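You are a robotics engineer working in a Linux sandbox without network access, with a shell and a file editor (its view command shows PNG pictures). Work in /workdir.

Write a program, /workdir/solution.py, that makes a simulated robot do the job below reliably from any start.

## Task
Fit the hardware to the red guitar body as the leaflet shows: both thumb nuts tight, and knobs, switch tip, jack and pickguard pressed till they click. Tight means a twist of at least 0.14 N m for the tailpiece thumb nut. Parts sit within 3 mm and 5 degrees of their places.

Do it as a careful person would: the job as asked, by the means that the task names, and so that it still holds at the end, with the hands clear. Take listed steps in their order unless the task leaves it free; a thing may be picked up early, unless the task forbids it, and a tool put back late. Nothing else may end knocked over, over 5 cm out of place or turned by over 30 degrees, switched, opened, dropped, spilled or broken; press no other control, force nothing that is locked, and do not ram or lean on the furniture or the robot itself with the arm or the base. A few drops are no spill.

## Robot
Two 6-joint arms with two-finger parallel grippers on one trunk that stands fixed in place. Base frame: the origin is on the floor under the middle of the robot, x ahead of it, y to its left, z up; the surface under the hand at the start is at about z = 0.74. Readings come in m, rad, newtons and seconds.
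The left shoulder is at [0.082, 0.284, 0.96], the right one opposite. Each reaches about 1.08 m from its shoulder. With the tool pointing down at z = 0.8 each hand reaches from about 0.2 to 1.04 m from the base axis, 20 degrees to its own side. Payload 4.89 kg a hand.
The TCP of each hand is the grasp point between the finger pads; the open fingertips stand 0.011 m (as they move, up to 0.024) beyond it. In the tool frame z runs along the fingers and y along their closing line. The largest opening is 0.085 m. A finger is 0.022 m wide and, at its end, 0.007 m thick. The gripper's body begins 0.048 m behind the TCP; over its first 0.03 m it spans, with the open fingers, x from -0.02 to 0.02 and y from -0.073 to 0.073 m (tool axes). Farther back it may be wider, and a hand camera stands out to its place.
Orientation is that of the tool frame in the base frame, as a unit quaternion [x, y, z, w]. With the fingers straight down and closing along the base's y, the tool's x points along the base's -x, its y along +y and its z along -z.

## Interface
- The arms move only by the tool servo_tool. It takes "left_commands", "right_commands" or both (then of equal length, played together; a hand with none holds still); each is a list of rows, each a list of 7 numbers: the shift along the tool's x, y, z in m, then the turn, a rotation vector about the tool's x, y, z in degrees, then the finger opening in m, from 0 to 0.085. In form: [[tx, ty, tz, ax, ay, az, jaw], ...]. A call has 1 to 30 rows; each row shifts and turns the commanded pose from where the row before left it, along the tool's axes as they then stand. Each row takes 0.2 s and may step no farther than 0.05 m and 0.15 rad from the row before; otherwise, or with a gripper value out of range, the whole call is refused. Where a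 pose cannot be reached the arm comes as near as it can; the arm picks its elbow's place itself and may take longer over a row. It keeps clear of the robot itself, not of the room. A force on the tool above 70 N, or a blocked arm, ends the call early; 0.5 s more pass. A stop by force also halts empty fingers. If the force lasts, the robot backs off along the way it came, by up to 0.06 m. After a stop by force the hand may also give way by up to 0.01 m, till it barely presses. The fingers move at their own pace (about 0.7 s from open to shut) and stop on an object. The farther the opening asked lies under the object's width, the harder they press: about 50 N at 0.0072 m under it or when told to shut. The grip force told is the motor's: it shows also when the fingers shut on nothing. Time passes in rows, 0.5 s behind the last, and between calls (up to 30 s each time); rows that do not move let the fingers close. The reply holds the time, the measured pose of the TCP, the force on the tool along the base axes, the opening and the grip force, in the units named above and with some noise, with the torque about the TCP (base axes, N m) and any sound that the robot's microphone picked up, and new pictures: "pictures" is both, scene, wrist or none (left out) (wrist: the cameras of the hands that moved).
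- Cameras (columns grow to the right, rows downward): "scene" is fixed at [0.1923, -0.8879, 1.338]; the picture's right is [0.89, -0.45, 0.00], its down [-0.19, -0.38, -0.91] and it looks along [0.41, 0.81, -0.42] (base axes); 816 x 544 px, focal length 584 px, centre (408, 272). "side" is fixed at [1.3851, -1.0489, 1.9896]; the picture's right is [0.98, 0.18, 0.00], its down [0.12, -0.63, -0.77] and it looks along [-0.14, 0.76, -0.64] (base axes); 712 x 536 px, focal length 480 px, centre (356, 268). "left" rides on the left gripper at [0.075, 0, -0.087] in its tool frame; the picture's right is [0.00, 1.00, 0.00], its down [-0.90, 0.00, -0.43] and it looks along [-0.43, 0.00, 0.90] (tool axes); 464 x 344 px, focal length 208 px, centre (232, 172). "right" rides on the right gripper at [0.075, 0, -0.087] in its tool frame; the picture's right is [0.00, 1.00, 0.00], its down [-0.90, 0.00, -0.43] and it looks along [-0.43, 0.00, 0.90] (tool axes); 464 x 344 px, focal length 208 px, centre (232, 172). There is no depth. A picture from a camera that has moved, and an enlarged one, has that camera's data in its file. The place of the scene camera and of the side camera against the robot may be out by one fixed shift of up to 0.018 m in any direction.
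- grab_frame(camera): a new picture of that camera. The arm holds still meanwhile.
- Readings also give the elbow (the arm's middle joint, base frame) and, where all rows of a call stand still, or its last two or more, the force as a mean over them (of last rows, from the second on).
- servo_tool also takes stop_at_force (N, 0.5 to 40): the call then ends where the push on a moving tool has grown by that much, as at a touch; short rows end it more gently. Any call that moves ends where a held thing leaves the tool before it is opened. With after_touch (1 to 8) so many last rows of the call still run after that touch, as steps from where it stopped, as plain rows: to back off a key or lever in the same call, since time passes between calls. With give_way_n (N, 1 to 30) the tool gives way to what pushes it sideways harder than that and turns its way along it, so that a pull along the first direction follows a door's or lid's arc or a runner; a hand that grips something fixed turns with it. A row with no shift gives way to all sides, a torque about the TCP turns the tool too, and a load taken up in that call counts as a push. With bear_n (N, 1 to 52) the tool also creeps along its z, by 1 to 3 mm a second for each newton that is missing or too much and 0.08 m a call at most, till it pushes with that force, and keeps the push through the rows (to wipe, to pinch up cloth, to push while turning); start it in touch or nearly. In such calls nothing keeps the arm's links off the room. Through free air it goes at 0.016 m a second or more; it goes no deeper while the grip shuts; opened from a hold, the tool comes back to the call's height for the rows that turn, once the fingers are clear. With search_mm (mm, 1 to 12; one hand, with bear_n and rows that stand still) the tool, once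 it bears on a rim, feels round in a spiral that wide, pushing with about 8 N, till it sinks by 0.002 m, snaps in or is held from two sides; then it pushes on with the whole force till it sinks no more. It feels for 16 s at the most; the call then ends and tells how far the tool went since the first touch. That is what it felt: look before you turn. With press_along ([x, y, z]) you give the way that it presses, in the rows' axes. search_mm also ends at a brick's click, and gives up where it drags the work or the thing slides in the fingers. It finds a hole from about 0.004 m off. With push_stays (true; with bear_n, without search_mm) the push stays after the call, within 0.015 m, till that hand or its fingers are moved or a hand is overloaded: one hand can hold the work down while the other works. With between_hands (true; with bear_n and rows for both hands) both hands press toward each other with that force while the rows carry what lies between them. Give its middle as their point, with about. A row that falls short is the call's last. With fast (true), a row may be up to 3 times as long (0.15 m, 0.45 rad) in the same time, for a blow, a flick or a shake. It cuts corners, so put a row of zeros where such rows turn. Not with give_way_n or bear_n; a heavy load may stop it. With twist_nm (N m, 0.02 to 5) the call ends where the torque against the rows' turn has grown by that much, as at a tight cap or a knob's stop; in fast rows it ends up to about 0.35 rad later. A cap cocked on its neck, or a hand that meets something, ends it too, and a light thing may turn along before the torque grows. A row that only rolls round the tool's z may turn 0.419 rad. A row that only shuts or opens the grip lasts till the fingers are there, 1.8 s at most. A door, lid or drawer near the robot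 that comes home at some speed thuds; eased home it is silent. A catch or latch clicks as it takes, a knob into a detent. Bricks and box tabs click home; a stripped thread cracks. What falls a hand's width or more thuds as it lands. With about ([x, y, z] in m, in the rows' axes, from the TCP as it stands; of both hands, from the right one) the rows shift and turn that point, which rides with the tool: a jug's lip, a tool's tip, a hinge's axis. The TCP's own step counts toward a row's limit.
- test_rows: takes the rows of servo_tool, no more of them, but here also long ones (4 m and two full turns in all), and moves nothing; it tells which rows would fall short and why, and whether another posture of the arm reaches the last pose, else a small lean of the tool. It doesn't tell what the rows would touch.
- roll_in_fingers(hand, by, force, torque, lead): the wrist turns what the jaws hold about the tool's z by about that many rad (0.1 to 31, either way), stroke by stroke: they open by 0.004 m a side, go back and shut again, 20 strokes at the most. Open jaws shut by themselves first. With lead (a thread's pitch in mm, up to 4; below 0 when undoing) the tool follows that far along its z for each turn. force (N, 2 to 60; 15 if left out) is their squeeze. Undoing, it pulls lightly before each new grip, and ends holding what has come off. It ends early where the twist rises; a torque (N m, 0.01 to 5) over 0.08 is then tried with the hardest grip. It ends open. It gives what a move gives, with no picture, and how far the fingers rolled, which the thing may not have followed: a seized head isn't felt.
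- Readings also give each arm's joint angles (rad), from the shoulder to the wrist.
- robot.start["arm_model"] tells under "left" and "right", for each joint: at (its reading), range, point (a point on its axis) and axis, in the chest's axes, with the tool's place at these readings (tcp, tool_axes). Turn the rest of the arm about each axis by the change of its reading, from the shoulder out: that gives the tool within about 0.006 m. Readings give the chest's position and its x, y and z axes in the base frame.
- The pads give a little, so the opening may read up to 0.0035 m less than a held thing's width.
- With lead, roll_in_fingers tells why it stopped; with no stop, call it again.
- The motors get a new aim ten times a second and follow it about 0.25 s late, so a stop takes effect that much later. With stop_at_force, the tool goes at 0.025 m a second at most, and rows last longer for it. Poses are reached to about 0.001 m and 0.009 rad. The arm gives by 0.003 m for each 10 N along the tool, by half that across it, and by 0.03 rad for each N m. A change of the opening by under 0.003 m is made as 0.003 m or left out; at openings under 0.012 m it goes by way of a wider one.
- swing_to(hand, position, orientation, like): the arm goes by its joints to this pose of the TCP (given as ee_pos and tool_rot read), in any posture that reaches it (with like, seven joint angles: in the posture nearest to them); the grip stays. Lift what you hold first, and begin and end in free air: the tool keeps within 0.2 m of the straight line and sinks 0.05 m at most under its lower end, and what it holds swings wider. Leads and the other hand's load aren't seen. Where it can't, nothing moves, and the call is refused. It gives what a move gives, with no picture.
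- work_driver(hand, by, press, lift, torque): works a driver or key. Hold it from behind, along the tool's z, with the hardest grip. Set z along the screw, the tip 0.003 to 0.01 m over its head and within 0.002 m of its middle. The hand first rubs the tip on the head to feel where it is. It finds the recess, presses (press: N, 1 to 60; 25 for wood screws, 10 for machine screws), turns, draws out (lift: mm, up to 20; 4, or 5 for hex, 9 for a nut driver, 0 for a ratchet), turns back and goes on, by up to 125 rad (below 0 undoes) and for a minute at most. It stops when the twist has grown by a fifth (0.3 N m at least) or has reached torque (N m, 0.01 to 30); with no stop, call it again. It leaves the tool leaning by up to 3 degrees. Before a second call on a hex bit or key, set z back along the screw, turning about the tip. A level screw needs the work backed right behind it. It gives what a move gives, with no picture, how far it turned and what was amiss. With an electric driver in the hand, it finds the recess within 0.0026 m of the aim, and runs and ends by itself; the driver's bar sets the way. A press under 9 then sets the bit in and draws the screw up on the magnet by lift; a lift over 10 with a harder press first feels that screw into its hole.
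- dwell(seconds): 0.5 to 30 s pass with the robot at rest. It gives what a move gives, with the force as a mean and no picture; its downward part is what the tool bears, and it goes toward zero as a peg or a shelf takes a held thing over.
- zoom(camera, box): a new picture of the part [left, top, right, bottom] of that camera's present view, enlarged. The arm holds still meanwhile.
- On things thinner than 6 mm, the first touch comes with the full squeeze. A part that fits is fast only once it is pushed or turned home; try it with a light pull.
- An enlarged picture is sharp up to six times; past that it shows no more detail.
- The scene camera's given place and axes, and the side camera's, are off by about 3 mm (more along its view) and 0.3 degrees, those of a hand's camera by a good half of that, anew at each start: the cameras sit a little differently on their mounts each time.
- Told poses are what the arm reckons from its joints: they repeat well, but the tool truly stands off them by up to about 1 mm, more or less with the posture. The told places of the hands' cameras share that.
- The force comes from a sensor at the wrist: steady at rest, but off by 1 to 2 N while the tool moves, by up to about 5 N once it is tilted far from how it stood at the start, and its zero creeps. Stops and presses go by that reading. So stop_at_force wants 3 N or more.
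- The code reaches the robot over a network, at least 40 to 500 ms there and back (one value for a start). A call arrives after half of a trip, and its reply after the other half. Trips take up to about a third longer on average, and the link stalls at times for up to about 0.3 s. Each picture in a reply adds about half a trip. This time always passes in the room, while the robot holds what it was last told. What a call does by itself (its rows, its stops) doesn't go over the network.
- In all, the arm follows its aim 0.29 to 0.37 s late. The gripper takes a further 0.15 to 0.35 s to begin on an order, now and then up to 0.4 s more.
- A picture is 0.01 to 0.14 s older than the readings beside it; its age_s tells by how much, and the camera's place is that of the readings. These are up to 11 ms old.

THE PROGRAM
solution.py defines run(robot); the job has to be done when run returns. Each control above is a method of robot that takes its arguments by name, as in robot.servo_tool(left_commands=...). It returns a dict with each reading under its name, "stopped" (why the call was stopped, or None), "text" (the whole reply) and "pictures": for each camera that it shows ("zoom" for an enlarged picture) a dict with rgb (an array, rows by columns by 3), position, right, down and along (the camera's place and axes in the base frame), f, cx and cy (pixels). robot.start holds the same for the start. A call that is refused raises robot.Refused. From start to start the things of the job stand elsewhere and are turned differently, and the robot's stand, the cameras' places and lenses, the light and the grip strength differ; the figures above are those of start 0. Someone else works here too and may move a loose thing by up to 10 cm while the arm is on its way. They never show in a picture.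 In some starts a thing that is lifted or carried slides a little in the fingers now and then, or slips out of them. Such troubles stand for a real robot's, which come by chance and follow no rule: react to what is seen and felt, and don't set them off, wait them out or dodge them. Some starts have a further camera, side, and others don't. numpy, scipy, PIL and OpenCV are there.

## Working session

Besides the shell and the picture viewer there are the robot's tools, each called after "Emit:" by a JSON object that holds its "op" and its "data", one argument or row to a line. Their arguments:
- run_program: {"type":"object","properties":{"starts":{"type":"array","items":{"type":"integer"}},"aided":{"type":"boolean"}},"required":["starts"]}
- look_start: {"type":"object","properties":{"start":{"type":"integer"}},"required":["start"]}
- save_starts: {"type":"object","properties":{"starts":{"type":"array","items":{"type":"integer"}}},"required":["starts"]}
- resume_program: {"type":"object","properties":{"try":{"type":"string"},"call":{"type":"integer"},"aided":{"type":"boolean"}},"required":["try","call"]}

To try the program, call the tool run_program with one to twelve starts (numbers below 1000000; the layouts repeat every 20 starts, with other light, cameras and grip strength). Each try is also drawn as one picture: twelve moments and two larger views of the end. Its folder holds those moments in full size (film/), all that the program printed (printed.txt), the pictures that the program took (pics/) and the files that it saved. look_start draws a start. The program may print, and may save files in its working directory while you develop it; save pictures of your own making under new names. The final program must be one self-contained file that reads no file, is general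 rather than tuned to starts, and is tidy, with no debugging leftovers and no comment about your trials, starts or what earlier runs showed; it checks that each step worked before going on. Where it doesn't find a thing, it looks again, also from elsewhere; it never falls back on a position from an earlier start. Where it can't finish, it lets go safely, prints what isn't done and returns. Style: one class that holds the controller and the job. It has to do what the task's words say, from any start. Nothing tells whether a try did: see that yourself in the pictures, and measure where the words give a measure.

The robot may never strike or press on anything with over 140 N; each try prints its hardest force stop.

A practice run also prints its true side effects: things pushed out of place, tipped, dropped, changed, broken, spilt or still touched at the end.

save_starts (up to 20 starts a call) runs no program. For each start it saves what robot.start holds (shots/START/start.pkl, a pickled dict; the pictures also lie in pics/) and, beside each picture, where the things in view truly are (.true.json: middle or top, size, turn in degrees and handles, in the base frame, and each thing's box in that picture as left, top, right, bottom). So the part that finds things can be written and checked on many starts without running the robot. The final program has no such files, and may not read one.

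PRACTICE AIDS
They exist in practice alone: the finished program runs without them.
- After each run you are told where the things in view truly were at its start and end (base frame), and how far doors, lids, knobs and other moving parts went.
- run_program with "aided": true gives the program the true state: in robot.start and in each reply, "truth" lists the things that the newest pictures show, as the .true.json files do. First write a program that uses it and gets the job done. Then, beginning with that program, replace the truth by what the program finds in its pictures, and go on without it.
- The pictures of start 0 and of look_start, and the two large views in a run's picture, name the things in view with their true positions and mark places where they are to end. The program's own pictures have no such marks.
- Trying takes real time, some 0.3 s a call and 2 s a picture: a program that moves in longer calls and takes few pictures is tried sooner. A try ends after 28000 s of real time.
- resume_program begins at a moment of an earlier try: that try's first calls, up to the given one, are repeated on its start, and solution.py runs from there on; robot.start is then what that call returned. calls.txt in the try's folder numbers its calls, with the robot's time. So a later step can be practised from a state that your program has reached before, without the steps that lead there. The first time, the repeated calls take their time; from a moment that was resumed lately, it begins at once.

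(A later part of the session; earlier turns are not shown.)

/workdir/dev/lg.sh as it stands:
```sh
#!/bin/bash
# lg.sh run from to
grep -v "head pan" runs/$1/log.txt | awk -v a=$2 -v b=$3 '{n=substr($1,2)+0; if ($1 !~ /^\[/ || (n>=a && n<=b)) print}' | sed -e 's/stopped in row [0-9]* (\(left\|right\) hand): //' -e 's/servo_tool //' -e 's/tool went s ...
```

View /workdir/view/a.png

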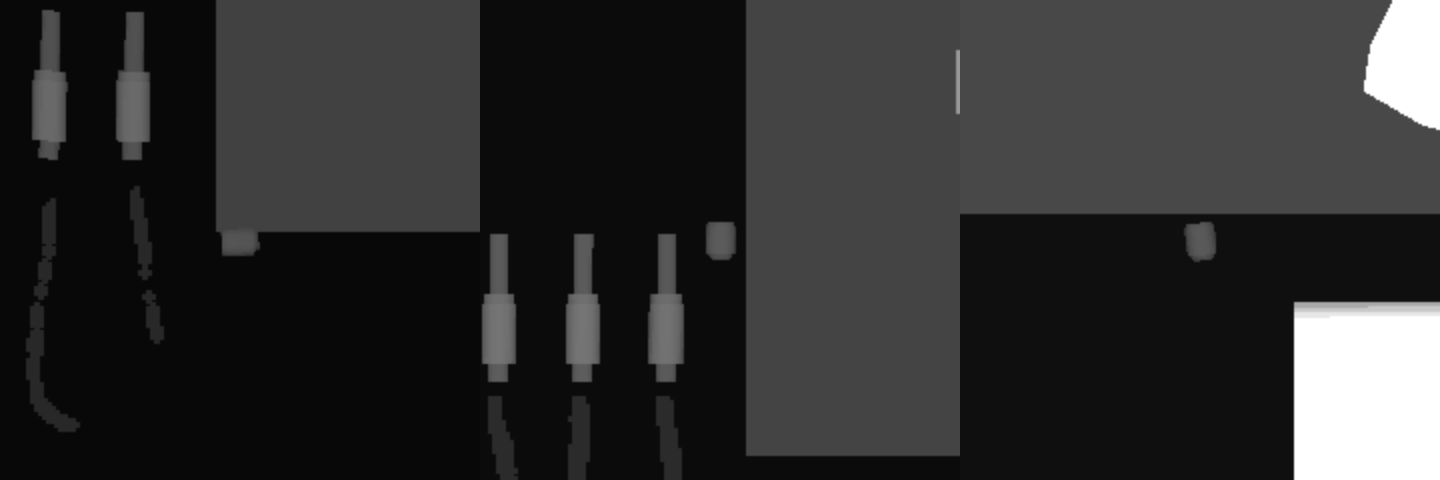

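```bash
cd /workdir && dev/lg.sh 018_start169 663 712 230; python3 - <<'E'
import cv2,glob,numpy as np
fs=[f for f in sorted(glob.glob('/workdir/runs/018_start169/o0*_tip.jpg')) if 660<int(f.split('/o')[-1][:4])<720]
print(fs)
ims=[cv2.imread(f) for f in fs][:4]
while len(ims)<4: ims.append(ims[0]*0)
cv2.imwrite('/workdir/view/a.png',np.vstack([np.hstack(ims[:2]),np.hstack(ims[2:])]))
E
for r in runs/018_start1{77,71,66,67} runs/014_start1{40,42,45,53,55,58}; do echo == $r; awk '/inspect switch tip/{f=1} /inspect pickguard/{f=0} f' $r/log.txt | grep -E "held|over|felt|pressed|searched|EXAM|heard" | cut -c1-150; done
```

```text
[663 1413s] inspect switch tip [588.5 -99.8 746.5] tilt 90.2 share 0.76 rating 0.43 | truth d [ 1.5 -0.8  0.5] tilt 90
[663 1413s] plan seat right cost 11.0 lean 46 grip lean 45 width 11.8 spread 26.0 in hand [ 6.   0.  24.7] [  0. 135.   0.] t 0
[666 1419s]   last look 0.82
[678 1441s]   held 0.69 SLID [-3.5  0.2  4.9] [ 0.3 -0.8  0.3] w 11.2
[685 1455s]   body 0.62 [-0.8  0.6  0.2] [-0.  -0.1  0.2]
[686 1455s]   held 0.65  [ 0.2 -0.1 -0. ] [-0.2  0.1 -0.2] w 11.2
[690 1463s]     over [-0.  -0.3 11.9] F [-1.8  0.7  0.3] w 11.2
[691 1467s]     felt [-0.1 -0.7  2.2] F [-1.7  0.9  0.9] w 11.2
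[698 1479s]     pressed [ 2.8 -1.9 -9.3] F [-1.6  0.8  3.2] w 11.2
[699 1481s]     let go F [-1.6  0.8  3.2] w 11.2 sprang [ 0.1  0.  -0.8]
[709 1493s]   body 0.59 [ 0.8 -0.2 -0.6] [ 0.1  0.1 -0.2]
[709 1493s] EXAM switch tip NONE share 0.36 aside 2.4 above 6.3 lean 3.6  | truth d [-0.3  0.8  1.6] tilt 31
[709 1493s] TROUBLE the switch tip is not on its seat
['/workdir/runs/018_start169/o0663_insp_switch_tip.jpg', '/workdir/runs/018_start169/o0678_held_switch_tip.jpg', '/workdir/runs/018_start169/o0686_held_switch_tip.jpg', '/workdir/runs/018_start169/o0709_exam_switch_tip.jpg']
== runs/018_start177
[838 1716s]   held 0.79  [-1.1 -0.  -0.3] [ 0.   0.2 -0. ] w 11.2
[847 1732s]   held 0.91  [-0.   0.  -0.1] [-0.  -0.1  0. ] w 11.2
[851 1741s]     over [-0.2 -0.5 11.5] F [ 1.3 -0.7 -3.1] w 11.2
[852 1743s]     felt [-0.1 -0.4  9.5] F [ 1.5 -0.6 -3.5] w 11.2
[853 1745s]     felt [-0.1 -0.6  9.4] F [ 1.  -0.4 -2.4] w 11.2
[854 1751s]   > servo_tool the right tool went since the first touch: [0.0005, 0.0, -0.0128] | heard: snap | stopped in row 10 (right hand): it sank a
[854 1751s]     searched [ 0.2 -0.7 -3.6] F [-1.4 -0.3  0.6] w 11.2
[865 1766s] EXAM switch tip ok share 0.65 aside 0.3 above 0.0 lean 0.0 fast | truth d [-1.2 -0.9 -0.1] tilt 1
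== runs/018_start171
[691 1376s]   held 0.78  [-0.5 -0.2  0. ] [0.4 0.6 0.6] w 11.2
[699 1387s]   held 0.80  [-0.1 -0.   0.1] [0.3 0.4 0.4] w 11.2
[703 1395s]     over [ 0.6 -0.4 12.4] F [-0.6 -1.2  0.2] w 11.2
[704 1398s]     felt [ 0.6 -0.3  4.5] F [-1.6 -1.2  0.8] w 11.2
[705 1400s]   > servo_tool heard: snap
[705 1400s]     felt [ 0.7 -0.  -0.8] F [ 0.5 -1.8  8.8] w 11.2
[710 1409s]     pressed [ 1.1 -0.3 -2.9] F [-0.1  3.7  5. ] w 11.2
[721 1422s] EXAM switch tip ok share 0.70 aside 0.4 above -0.1 lean 0.2 fast | truth d [-0.1  0.5  0.1] tilt 1
== runs/018_start166
[633 1451s]   held 0.71  [-0.3 -0.1  0.1] [-0.   0.8 -0. ] w 11.2
[641 1464s]   held 0.55  [ 0.1 -0.   0.1] [-0.1 -0.1 -0.1] w 11.2
[645 1474s]     over [ 0.3  0.4 12.3] F [0.1 1.4 1.3] w 11.2
[646 1476s]     felt [0.5 0.  5.4] F [-0.4  1.8  1.9] w 11.2
[647 1480s]   > servo_tool heard: snap
[647 1480s]     felt [ 0.8 -0.2  0.3] F [ 0.3  2.3 11.5] w 11.2
[653 1491s]     pressed [ 1.6 -0.3  0.2] F [-0.8  1.4  4.5] w 11.2
[664 1505s] EXAM switch tip ok share 0.68 aside 0.4 above 0.0 lean 0.1 fast | truth d [ 0.2 -0.2  0.3] tilt 0
== runs/018_start167
[619 1383s]   held 0.77  [-0.8  0.  -0. ] [-0.1  0.2 -0.2] w 11.3
[627 1395s]   held 0.63  [-0.  -0.   0.1] [0.  0.1 0. ] w 11.3
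[631 1404s]     over [ 0.3 -0.8 12.5] F [-1.  -1.2  1.7] w 11.3
[632 1406s]     felt [ 0.5 -0.5  7.3] F [-0.5 -1.3  3.4] w 11.3
[633 1409s]     felt [ 0.5 -0.6  7.3] F [-0.7 -1.9  2.8] w 11.3
[634 1413s]   > servo_tool the right tool went since the first touch: [0.0009, -0.0004, -0.0073] | heard: snap | stopped in row 10 (right hand): it sa
[634 1413s]     searched [ 1.  -1.  -3.2] F [-3.8 -1.5  5. ] w 11.3
[645 1428s] EXAM switch tip ok share 0.66 aside 1.0 above 0.6 lean 4.3 fast | truth d [ 0.2 -0.5  1.6] tilt 4
== runs/014_start140
[673 1522s]   held 0.74  [ 0.8 -0.1  0.3] [ 0.   0.1 -0. ] w 10.1
[681 1535s]   held 0.81  [-0.1  0.   0.2] [ 0.1 -0.7 -0.1] w 10.1
[685 1544s]     over [ 0.1  1.1 12.5] F [-0.3 -0.4  0.2] w 10.1
[686 1547s]     felt [-0.3  0.4  5.5] F [-0.5 -0.5 -0.3] w 10.1
[687 1550s]   > servo_tool heard: snap
[687 1550s]     felt [-0.5  0.4  0.8] F [-4.8 -0.5  8.6] w 10.1
[688 1553s]     pressed [-0.5  0.1 -0.2] F [-9.3 -1.2 44.4] w 10.1
[699 1566s] EXAM switch tip ok share 0.69 aside 0.4 above -0.1 lean 0.3 fast | truth d [ 0.2 -0.4 -0.4] tilt 0
== runs/014_start142
[672 1354s]   held 0.67  [-0.6 -0.  -0.1] [ 0.1 -0.5 -0.1] w 11.2
[680 1366s]   held 0.81  [-0.1  0.   0. ] [ 0.1 -0.2 -0.2] w 11.2
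[684 1374s]     over [-0.1  0.  11.5] F [ 2.4 -5.8 -0.5] w 11.2
[685 1376s]     felt [ 1.  -0.2  4.9] F [ 2.1 -6.4  0.7] w 11.2
[686 1379s]     felt [ 0.6 -0.3  1.5] F [ 3.2 -6.4  1.1] w 11.2
[687 1382s]   > servo_tool heard: snap
[687 1382s]     pressed [ 0.5 -0.7  0.3] F [ 1.5 -4.8 44.2] w 11.2
[698 1396s] EXAM switch tip ok share 0.70 aside 0.3 above 1.4 lean 0.1 fast | truth d [-1.7 -0.7  0.2] tilt 2
== runs/014_start145
[817 1528s]   held 0.71 SLID [-1.2 -0.1  1.2] [-0.1  4.7  0.1] w 11.2
[825 1540s]   held 0.65  [ 0.   0.  -0.1] [ 0.1 -0.4 -0. ] w 11.2
[829 1547s]     over [-0.   1.1 12.9] F [ 1.6 -0.7  0.8] w 11.2
[830 1549s]     felt [-0.6  0.5  9.5] F [ 1.8 -0.7  1.6] w 11.2
[831 1552s]     felt [-0.8  0.6  9.6] F [ 1.9 -0.3  1.9] w 11.2
[832 1560s]   > servo_tool the right tool went since the first touch: [0.0023, -0.0002, -0.0105] | heard: snap | stopped in row 10 (right hand): it sa
[832 1560s]     searched [ 1.6  0.1 -0.9] F [ 2.5 -1.1  4.3] w 11.2
[843 1572s] EXAM switch tip ok share 0.57 aside 0.8 above 0.1 lean 2.0 fast | truth d [-0.8 -0.5 -0.2] tilt 4
== runs/014_start153
[607 1358s]   held 0.81 SLID [-4.  -0.1  5.4] [-0.  -0.6 -0. ] w 9.5
[615 1372s]   held 0.55  [0.3 0.1 0. ] [-0.1  0.3 -0.1] w 9.5
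[619 1382s]     over [-0.1  0.5 11.2] F [ 1.8 -2.6  3. ] w 9.5
[620 1386s]     felt [-0.2  0.3  1.1] F [ 1.6 -2.4  2.8] w 9.5
[621 1388s]   > servo_tool heard: snap
[621 1388s]     pressed [ 0.2  0.3 -4.7] F [-3.9 -3.6 44.5] w 9.5
[632 1402s] EXAM switch tip ok share 0.61 aside 0.5 above -0.1 lean 0.1 fast | truth d [ 0.4  0.5 -0. ] tilt 0
== runs/014_start155
[636 1302s]   held 0.83 SLID [-1.2  0.   4.2] [ 0.2 -0.3  0.2] w 11.3
[644 1315s]   held 0.84  [-0. -0. -0.] [ 0.1 -0.1  0.1] w 11.3
[648 1322s]     over [-0.1  0.1 12. ] F [-0.6 -3.7 -0.8] w 11.3
[649 1324s]     felt [ 0.6 -0.7  5.6] F [-0.7 -3.8 -0.1] w 11.3
[650 1326s]     felt [ 0.3 -0.7  5.8] F [-1.2 -3.4  0.2] w 11.3
[651 1333s]   > servo_tool the right tool went since the first touch: [0.0001, 0.0018, -0.0099] | heard: snap | stopped in row 10 (right hand): it san
[651 1333s]     searched [ 0.6  1.1 -4. ] F [ 0.  -5.2  1.8] w 11.3
[662 1344s] EXAM switch tip ok share 0.74 aside 0.3 above 0.4 lean 2.3 fast | truth d [-0.2  0.7  0.1] tilt 2
== runs/014_start158
[981 2316s]   held 0.64 SLID [-3.3 -0.   5.5] [-0.2 -0.5 -0.2] w 9.6
[989 2330s]   held 0.68  [ 0.3  0.1 -0. ] [-0.1 -0.1 -0.1] w 9.6
[993 2340s]     over [ 0.3 -0.7 11.8] F [5.2 2.8 0.9] w 9.6
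[994 2344s]     felt [ 0.9 -0.5  4.1] F [5.3 2.8 1.8] w 9.6
[995 2347s]   > servo_tool heard: snap
[995 2347s]     pressed [ 4.5 -2.6 -9.8] F [10.2 -1.9 44.9] w 0.0
[1006 2363s] EXAM switch tip ok share 0.72 aside 0.1 above 0.2 lean 0.1 fast | truth d [ 1.2  0.6 -0.6] tilt 0
```

View /workdir/view/a.png

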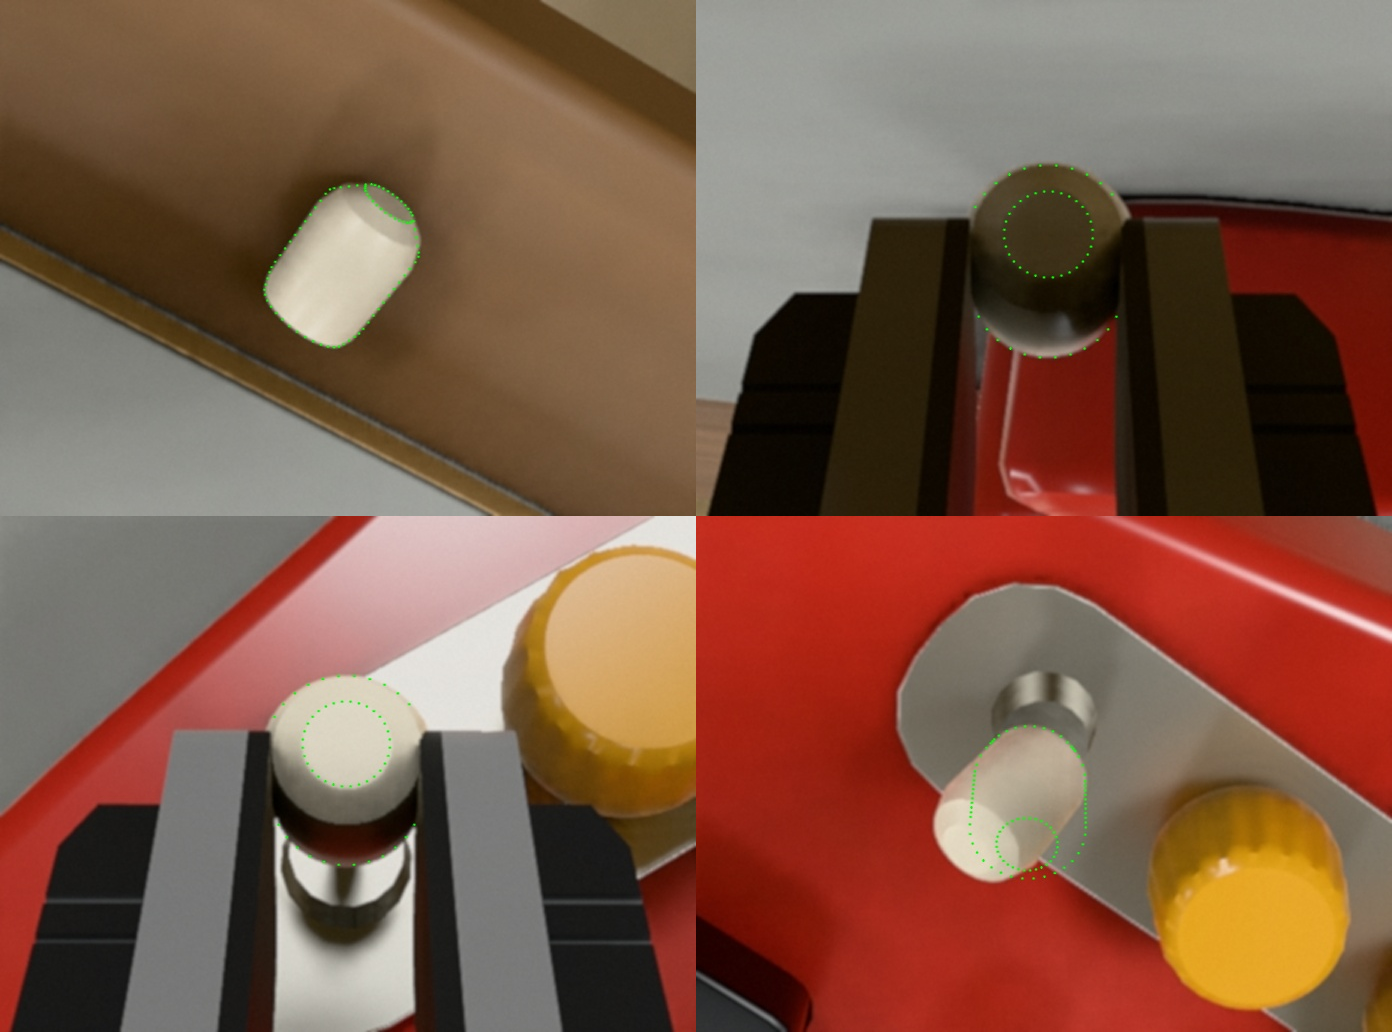

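```bash
cd /workdir && ls && wc -l src/*.py dev/*.py && cat mk.sh && cat src/a_geom.py src/b_draw.py
```

```text
__pycache__
dev
mk.sh
pics
runs
shots
solution.py
src
start0
view
   190 src/a_geom.py
   151 src/b_draw.py
   256 src/c_parts.py
   255 src/d_robot.py
    95 src/e_fit.py
   325 src/f_find.py
   340 src/g_plan.py
   495 src/h_steps.py
   143 src/i_job.py
     4 src/z_run.py
    52 dev/base.py
    18 dev/bundle.py
    37 dev/collect.py
    40 dev/collect2.py
    40 dev/data.py
   136 dev/devbase.py
     6 dev/ed.py
    28 dev/fitbody.py
    65 dev/fitfing.py
    68 dev/fitparts.py
    27 dev/guard0.py
    45 dev/guard1.py
     4 dev/lib.py
   110 dev/m0.py
    13 dev/offl.py
   124 dev/old_a_geom.py
   114 dev/old_b_draw.py
    90 dev/old_d_fit.py
    34 dev/p1.py
    50 dev/pfit.py
    63 dev/rep.py
    11 dev/see.py
    18 dev/stat.py
    20 dev/t_plan.py
    15 dev/t_survey.py
    13 dev/truth.py
    39 dev/vis.py
    43 dev/x1.py
     2 dev/x2.py
    10 dev/x3.py
     7 dev/y1.py
    14 dev/y2.py
  3610 total
#!/bin/bash
# usage: mk.sh [dev tail]
cd /workdir
if [ -n "$1" ]; then cat src/[a-y]_*.py dev/devbase.py dev/$1.py > solution.py; else cat src/*.py > solution.py; fi
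python3 -m py_compile solution.py && wc -l solution.py
"""Fits the hardware to the guitar body in the order of the leaflet.

Every part and the body have an edge model that is fitted to zoomed pictures
of the hand cameras. A part that lies badly is first set down upright. Each
part is measured again in the fingers, lowered onto its place under force
control, and checked by eye before the next one is taken.

Lengths are metres, except in the drawings of the parts, which are millimetres.
Poses are 4 x 4 matrices.
"""
import contextlib
import itertools
import re
from types import SimpleNamespace

import cv2
import numpy as np
from scipy import ndimage
from scipy.spatial import ConvexHull, cKDTree
from scipy.spatial.transform import Rotation

MM = 0.001
HANDS = ("left", "right")
SIDE = {"left": 1, "right": -1}
OTHER = {"left": "right", "right": "left"}
UP = np.array([0.0, 0.0, 1.0])
OPEN = 0.085
TABLE_HEIGHT = 0.74
UPRIGHT_REACH = 0.88
MAP_CORNER, MAP_SIZE = np.array([0.3, -0.8]), np.array([1000, 1600])
DETOUR = 6
PUSH = 0.04
THIN = 6 * MM
NUT_TORQUE = 0.2
TAKER_LOOKS = ((0, 0.035, -0.09), (0, -0.035, -0.09), (0, 0, -0.04))
WINDOW, PROBES, LEVELS = 32, 50, 5
CLEAR, GOOD_FIT = 0.26, 0.63
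TROUBLES = (RuntimeError, ValueError, IndexError)


# ---------------------------------------------------------------- geometry

def frame(position=(0, 0, 0), rotation=None):
    pose = np.eye(4)
    pose[:3, 3] = position
    if rotation is not None:
        pose[:3, :3] = rotation
    return pose


def spin(vector):
    return cv2.Rodrigues(np.array(vector, float))[0]


def rotvec(rotation):
    return Rotation.from_matrix(rotation).as_rotvec()


def turn(axis, degrees):
    return spin(np.radians(degrees) * np.eye(3)["xyz".index(axis)])


def place(pose, points):
    return np.asarray(points) @ pose[:3, :3].T + pose[:3, 3]


def inverse(pose):
    return frame(-pose[:3, :3].T @ pose[:3, 3], pose[:3, :3].T)


def shifted(pose, shift):
    return frame(pose[:3, 3] + shift, pose[:3, :3])


def unit(vectors):
    vectors = np.asarray(vectors, float)
    return vectors / np.maximum(np.linalg.norm(vectors, axis=-1, keepdims=True), 1e-12)


def angle(a, b):
    return np.degrees(np.arccos(np.clip(unit(a) @ unit(b), -1, 1)))


def aligning(a, b):
    """The smallest rotation that takes direction a to direction b."""
    axis = np.cross(a, b)
    if np.linalg.norm(axis) < 1e-9:
        axis = np.cross(a, [0.6, 0.7, 0.4])
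    return spin(unit(axis) * np.radians(angle(a, b)))


def levelled(pose):
    return frame(pose[:3, 3], aligning(pose[:3, 2], UP) @ pose[:3, :3])


def heading_of(direction):
    return np.degrees(np.arctan2(direction[1], direction[0]))


def pointing_down(yaw=0.0, tilt=0.0):
    """Tool axes with the fingers down, leant away from the camera's side by tilt."""
    return turn("z", yaw) @ turn("y", 180 - tilt)


def sphere_points(count):
    k = np.arange(count) + 0.5
    z, around = 1 - 2 * k / count, k * np.pi * (3 - np.sqrt(5))
    return np.c_[np.sqrt(1 - z * z) * np.cos(around), np.sqrt(1 - z * z) * np.sin(around), z]


SIGHTS = sphere_points(200)


def direction_layer(directions):
    """Sorts level directions into eight classes, opposite ones alike."""
    return np.rint(np.arctan2(directions[..., 1], directions[..., 0]) * 8 / np.pi).astype(int) % 8


def project(view, points):
    local = place(inverse(view.pose), points)
    return view.f * local[..., :2] / np.maximum(local[..., 2:], 1e-3) + view.centre


def on_level(view, pixels, height):
    """Where the rays through these pixels meet the level plane at that height."""
    local = (np.asarray(pixels, float) - view.centre) / view.f
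    rays = local @ view.pose[:3, :2].T + view.pose[:3, 2]
    return view.pose[:3, 3] + rays * (height - view.pose[2, 3]) / np.minimum(rays[..., 2:], -1e-3)


def sample(image, pixels):
    pixels = (pixels - 0.5).astype(np.float32)
    return cv2.remap(image, pixels[..., 0], pixels[..., 1], cv2.INTER_LINEAR,
                     borderMode=cv2.BORDER_REPLICATE).astype(np.float32)


def coloured(rgb, low, high):
    """Which pixels lie within bounds on hue, saturation and value."""
    hsv = cv2.cvtColor(rgb.astype(np.float32) / 255.01, cv2.COLOR_RGB2HSV)
    return ((hsv >= low) & (hsv <= high)).all(axis=2)


def cord_coloured(rgb):
    """Strong colours other than the browns of the table and the amber of the knobs."""
    return coloured(rgb, (0, 0.55, 0.2), (8, 1, 1)) | coloured(rgb, (44, 0.55, 0.2), (360, 1, 1))


def level_grid(low, high, spacing, height):
    return np.dstack(np.meshgrid(np.arange(low[0], high[0], spacing), np.arange(low[1], high[1], spacing), height))


def lattice(low, high, spacing):
    axes = [np.linspace(a, b, int(np.ceil((b - a) / spacing)) + 1) for a, b in zip(low, high)]
    return np.stack(np.meshgrid(*axes), axis=-1).reshape(-1, len(axes))


def box_skin(low, high, spacing):
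    grid = lattice(low, high, spacing)
    return grid[(np.isclose(grid, low) | np.isclose(grid, high)).any(axis=1)]


def in_boxes(points, boxes, margin=0.0):
    points = points[..., None, :]
    return ((points > boxes[:, 0] - margin) & (points < boxes[:, 1] + margin)).all(axis=-1).any(axis=-1)


def convex(corners):
    centre = (corners.min(axis=0) + corners.max(axis=0)) / 2
    return SimpleNamespace(corners=corners, centre=centre, radius=np.linalg.norm(corners - centre, axis=1).max(),
                           planes=np.unique(ConvexHull(corners).equations.round(7), axis=0))


def moved(pose, shape):
    normals = shape.planes[:, :3] @ pose[:3, :3].T
    return SimpleNamespace(centre=place(pose, shape.centre), radius=shape.radius,
                           planes=np.c_[normals, shape.planes[:, 3] - normals @ pose[:3, 3]])


def hidden(points, eye, shape, margin=0.0):
    """Which points a convex shape, grown by margin, hides from the eye."""
    rays, offset = unit(points - eye), shape.centre - eye
    result = offset @ offset - (rays @ offset) ** 2 < (shape.radius + 2 * abs(margin)) ** 2
    normals, levels = shape.planes[:, :3], shape.planes[:, 3] - margin
    start = points[result] @ normals.T + levels
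    rate = normals @ eye + levels - start
    cut = -start / np.where(np.abs(rate) < 1e-12, 1e-12, rate)
    enter = np.where(rate < 0, cut, 0.0).max(axis=1)
    leave = np.where(rate > -1e-12, cut, 1.0).min(axis=1)
    result[result] = np.maximum(enter, 0) < np.minimum(leave, 1)
    return result


# ---------------------------------------------------------------- drawing tools

def circle(diameter, at=(0, 0), sides=None):
    sides = sides or (32 if diameter > 10 else 16)
    around = np.arange(sides) * 2 * np.pi / sides
    return np.c_[np.cos(around), np.sin(around)] * diameter / 2 + at


def oblong(length, width, radius=0.0, at=(0, 0)):
    corners = np.array([[1, 1], [-1, 1], [-1, -1], [1, -1]]) * [length / 2 - radius, width / 2 - radius]
    if not radius:
        return corners + at
    steps = 6 if length > 95 else 3
    arcs = [(k + np.linspace(0, 1, steps + 1)) * np.pi / 2 for k in range(4)]
    return np.vstack([c + radius * np.c_[np.cos(a), np.sin(a)] for c, a in zip(corners, arcs)]) + at


def at_height(outline, z):
    return np.c_[outline, np.full(len(outline), float(z))]


def solid(*levels, sharp=None):
    """A body through outlines given as (z, outline) from below; sharp lists the rims that show."""
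    rings = [at_height(outline, z) for z, outline in levels]
    ahead = [np.roll(ring, -1, axis=0) for ring in rings]
    walls = [unit(np.cross(ahead[i] - rings[i], rings[i + 1] - rings[i])) for i in range(len(rings) - 1)]
    faces = [np.tile(-UP, (len(rings[0]), 1))] + walls + [np.tile(UP, (len(rings[0]), 1))]
    sharp = (0, len(rings) - 1) if sharp is None else sharp
    edges = [(ring, ahead[i], faces[i], faces[i + 1], np.full(len(ring), i in sharp))
             for i, ring in enumerate(rings)]
    for i, wall in enumerate(walls):
        before = np.roll(wall, 1, axis=0)
        edges.append((rings[i], rings[i + 1], before, wall, (before * wall).sum(axis=1) < 0.6))
    return SimpleNamespace(edges=edges, corners=np.vstack(rings))


def block(outline, low, high, sharp=None):
    return solid((low, outline), (high, outline), sharp=sharp)


def rod(diameter, low, high, at=(0, 0), sides=None, sharp=None):
    return block(circle(diameter, at, sides), low, high, sharp)


def lathed(*levels, sharp=None):
    """A round body through (z, diameter) pairs."""
    return solid(*[(z, circle(diameter, sides=32)) for z, diameter in levels], sharp=sharp)


def mark(outline, z, facing=1):
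    """An outline that shows on a flat face, as the mouth of a hole does."""
    ring = at_height(outline, z)
    normal = np.tile(facing * UP, (len(ring), 1))
    edges = [(ring, np.roll(ring, -1, axis=0), normal, normal, np.ones(len(ring), bool))]
    return SimpleNamespace(edges=edges, corners=None)


def pocket(outline, sides=None):
    """The rim of a cavity in the face z = 0, or its first few sides."""
    ring = at_height(outline, 0)
    ahead = np.roll(ring, -1, axis=0)
    edge = (ring, ahead, np.tile(UP, (len(ring), 1)), unit(np.cross(UP, ahead - ring)), np.ones(len(ring), bool))
    return SimpleNamespace(edges=[tuple(column[:sides] for column in edge)], corners=None)


def placed(piece, rotation, shift=(0, 0, 0)):
    pose = frame(shift, rotation)
    edges = [(place(pose, start), place(pose, end), first @ rotation.T, second @ rotation.T, crease)
             for start, end, first, second, crease in piece.edges]
    return SimpleNamespace(edges=edges, corners=None if piece.corners is None else place(pose, piece.corners))


def edge_model(pieces, spacing=1.0):
    """Points along all edges of a drawing, each with its direction, its two faces and the length it counts for."""
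    columns = []
    for owner, piece in enumerate(pieces):
        weight = 2.5 if piece.corners is None and len(piece.edges[0][0]) <= 16 else 1
        for start, end, first, second, crease in piece.edges:
            length = np.linalg.norm(end - start, axis=1)
            count = np.ceil(length / spacing - 0.2).astype(int).clip(1)
            k = np.repeat(np.arange(len(start)), count)
            share = np.concatenate([(np.arange(n) + 0.5) / n for n in count])[:, None]
            columns.append(((start[k] + share * (end - start)[k]) * MM, unit(end - start)[k], first[k],
                            second[k], crease[k], weight * (length / count)[k] * MM, np.full(len(k), owner)))
    names = ("points", "tangents", "first", "second", "crease", "length", "owner")
    model = SimpleNamespace(**{n: np.concatenate(c) for n, c in zip(names, zip(*columns))})
    model.solids = {i: convex(p.corners * MM) for i, p in enumerate(pieces) if p.corners is not None}
    return model


def visible_edges(model, eye, blockers=()):
    """Indices of the model's points that show as edges from the eye (model axes)."""
    sight = unit(eye - model.points)
    first, second = (sight * model.first).sum(axis=1), (sight * model.second).sum(axis=1)
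    shows = ((first > 0) != (second > 0)) | (model.crease & (np.minimum(first, second) > 0.15))
    shows &= np.abs((sight * model.tangents).sum(axis=1)) < 0.97
    index = np.flatnonzero(shows)
    for owner, shape in model.solids.items():
        index = index[(model.owner[index] == owner) | ~hidden(model.points[index], eye, shape, -0.15 * MM)]
    for shape in blockers:
        index = index[~hidden(model.points[index], eye, shape, 0.5 * MM)]
    return index


def skin_of(model, spacing=1.5 * MM):
    """Points all over the surface of a model's solids."""
    points = [model.points[np.isin(model.owner, list(model.solids))][::2]]
    for shape in model.solids.values():
        low, high = shape.corners.min(axis=0), shape.corners.max(axis=0)
        grid = lattice(low + 0.2 * MM, high - 0.2 * MM, spacing)
        depth = (grid @ shape.planes[:, :3].T + shape.planes[:, 3]).max(axis=1)
        points.append(grid[(depth <= 0) & (depth > -spacing)])
    return np.vstack(points)


# ---------------------------------------------------------------- the hand

def fingertip_reach(opening):
    """How far the fingertips stand beyond the TCP."""
    return np.sqrt(0.057 ** 2 - (opening / 2 - 0.006) ** 2) - 0.0331


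def hand_boxes(opening):
    """The hand as boxes (low corner, high corner) in tool axes; the first four are the fingers."""
    inner, tip = opening / 2 / MM, fingertip_reach(opening) / MM
    halves = [((-11, inner, tip - 37.5), (11, inner + 7, tip)),
              ((-8, inner + 7, tip - 37.5), (8, inner + 13.5, tip - 6)),
              ((-20, inner, tip - 62), (20, inner + 33, tip - 37))]
    boxes = [np.sort(np.array(half) * [1, sign, 1], axis=0) for half in halves for sign in (1, -1)]
    wide = 64 + inner / 4
    boxes += [((-20, -wide, -86), (20, wide, -48)), ((-56, -45, -135), (38, 45, -86)),
              ((38, -16, -135), (100, 16, -84)), ((-46, -46, -240), (46, 46, -135))]
    return np.array(boxes, float) * MM


def hand_points(opening):
    """Points on the fingers' lower ends, close together, and on the rest of the hand, farther apart."""
    boxes = hand_boxes(opening)
    fingers = [box_skin(np.maximum(low, high - [1, 1, 0.021]), high, 3.6 * MM) for low, high in boxes[:4]]
    return np.vstack(fingers), np.vstack([box_skin(low, high, 14 * MM) for low, high in boxes[4:]])


def pad_drawing():
    """The two finger pads at the largest opening, in tool axes."""
    arc = np.linspace(0, np.pi / 2, 5)
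    corner = np.c_[6.3 + 4.65 * np.cos(arc), 5.95 + 4.65 * np.sin(arc)]
    profile = np.vstack([[(10.95, -26.7)], corner, corner[::-1] * [-1, 1], [(-10.95, -26.7)]])
    pad = solid((42.7, profile), (44.3, profile), (49.4, profile), sharp=(1, 2))
    return [placed(pad, np.array([[1.0, 0, 0], [0, 0, sign], [0, 1, 0]])) for sign in (1, -1)]
```

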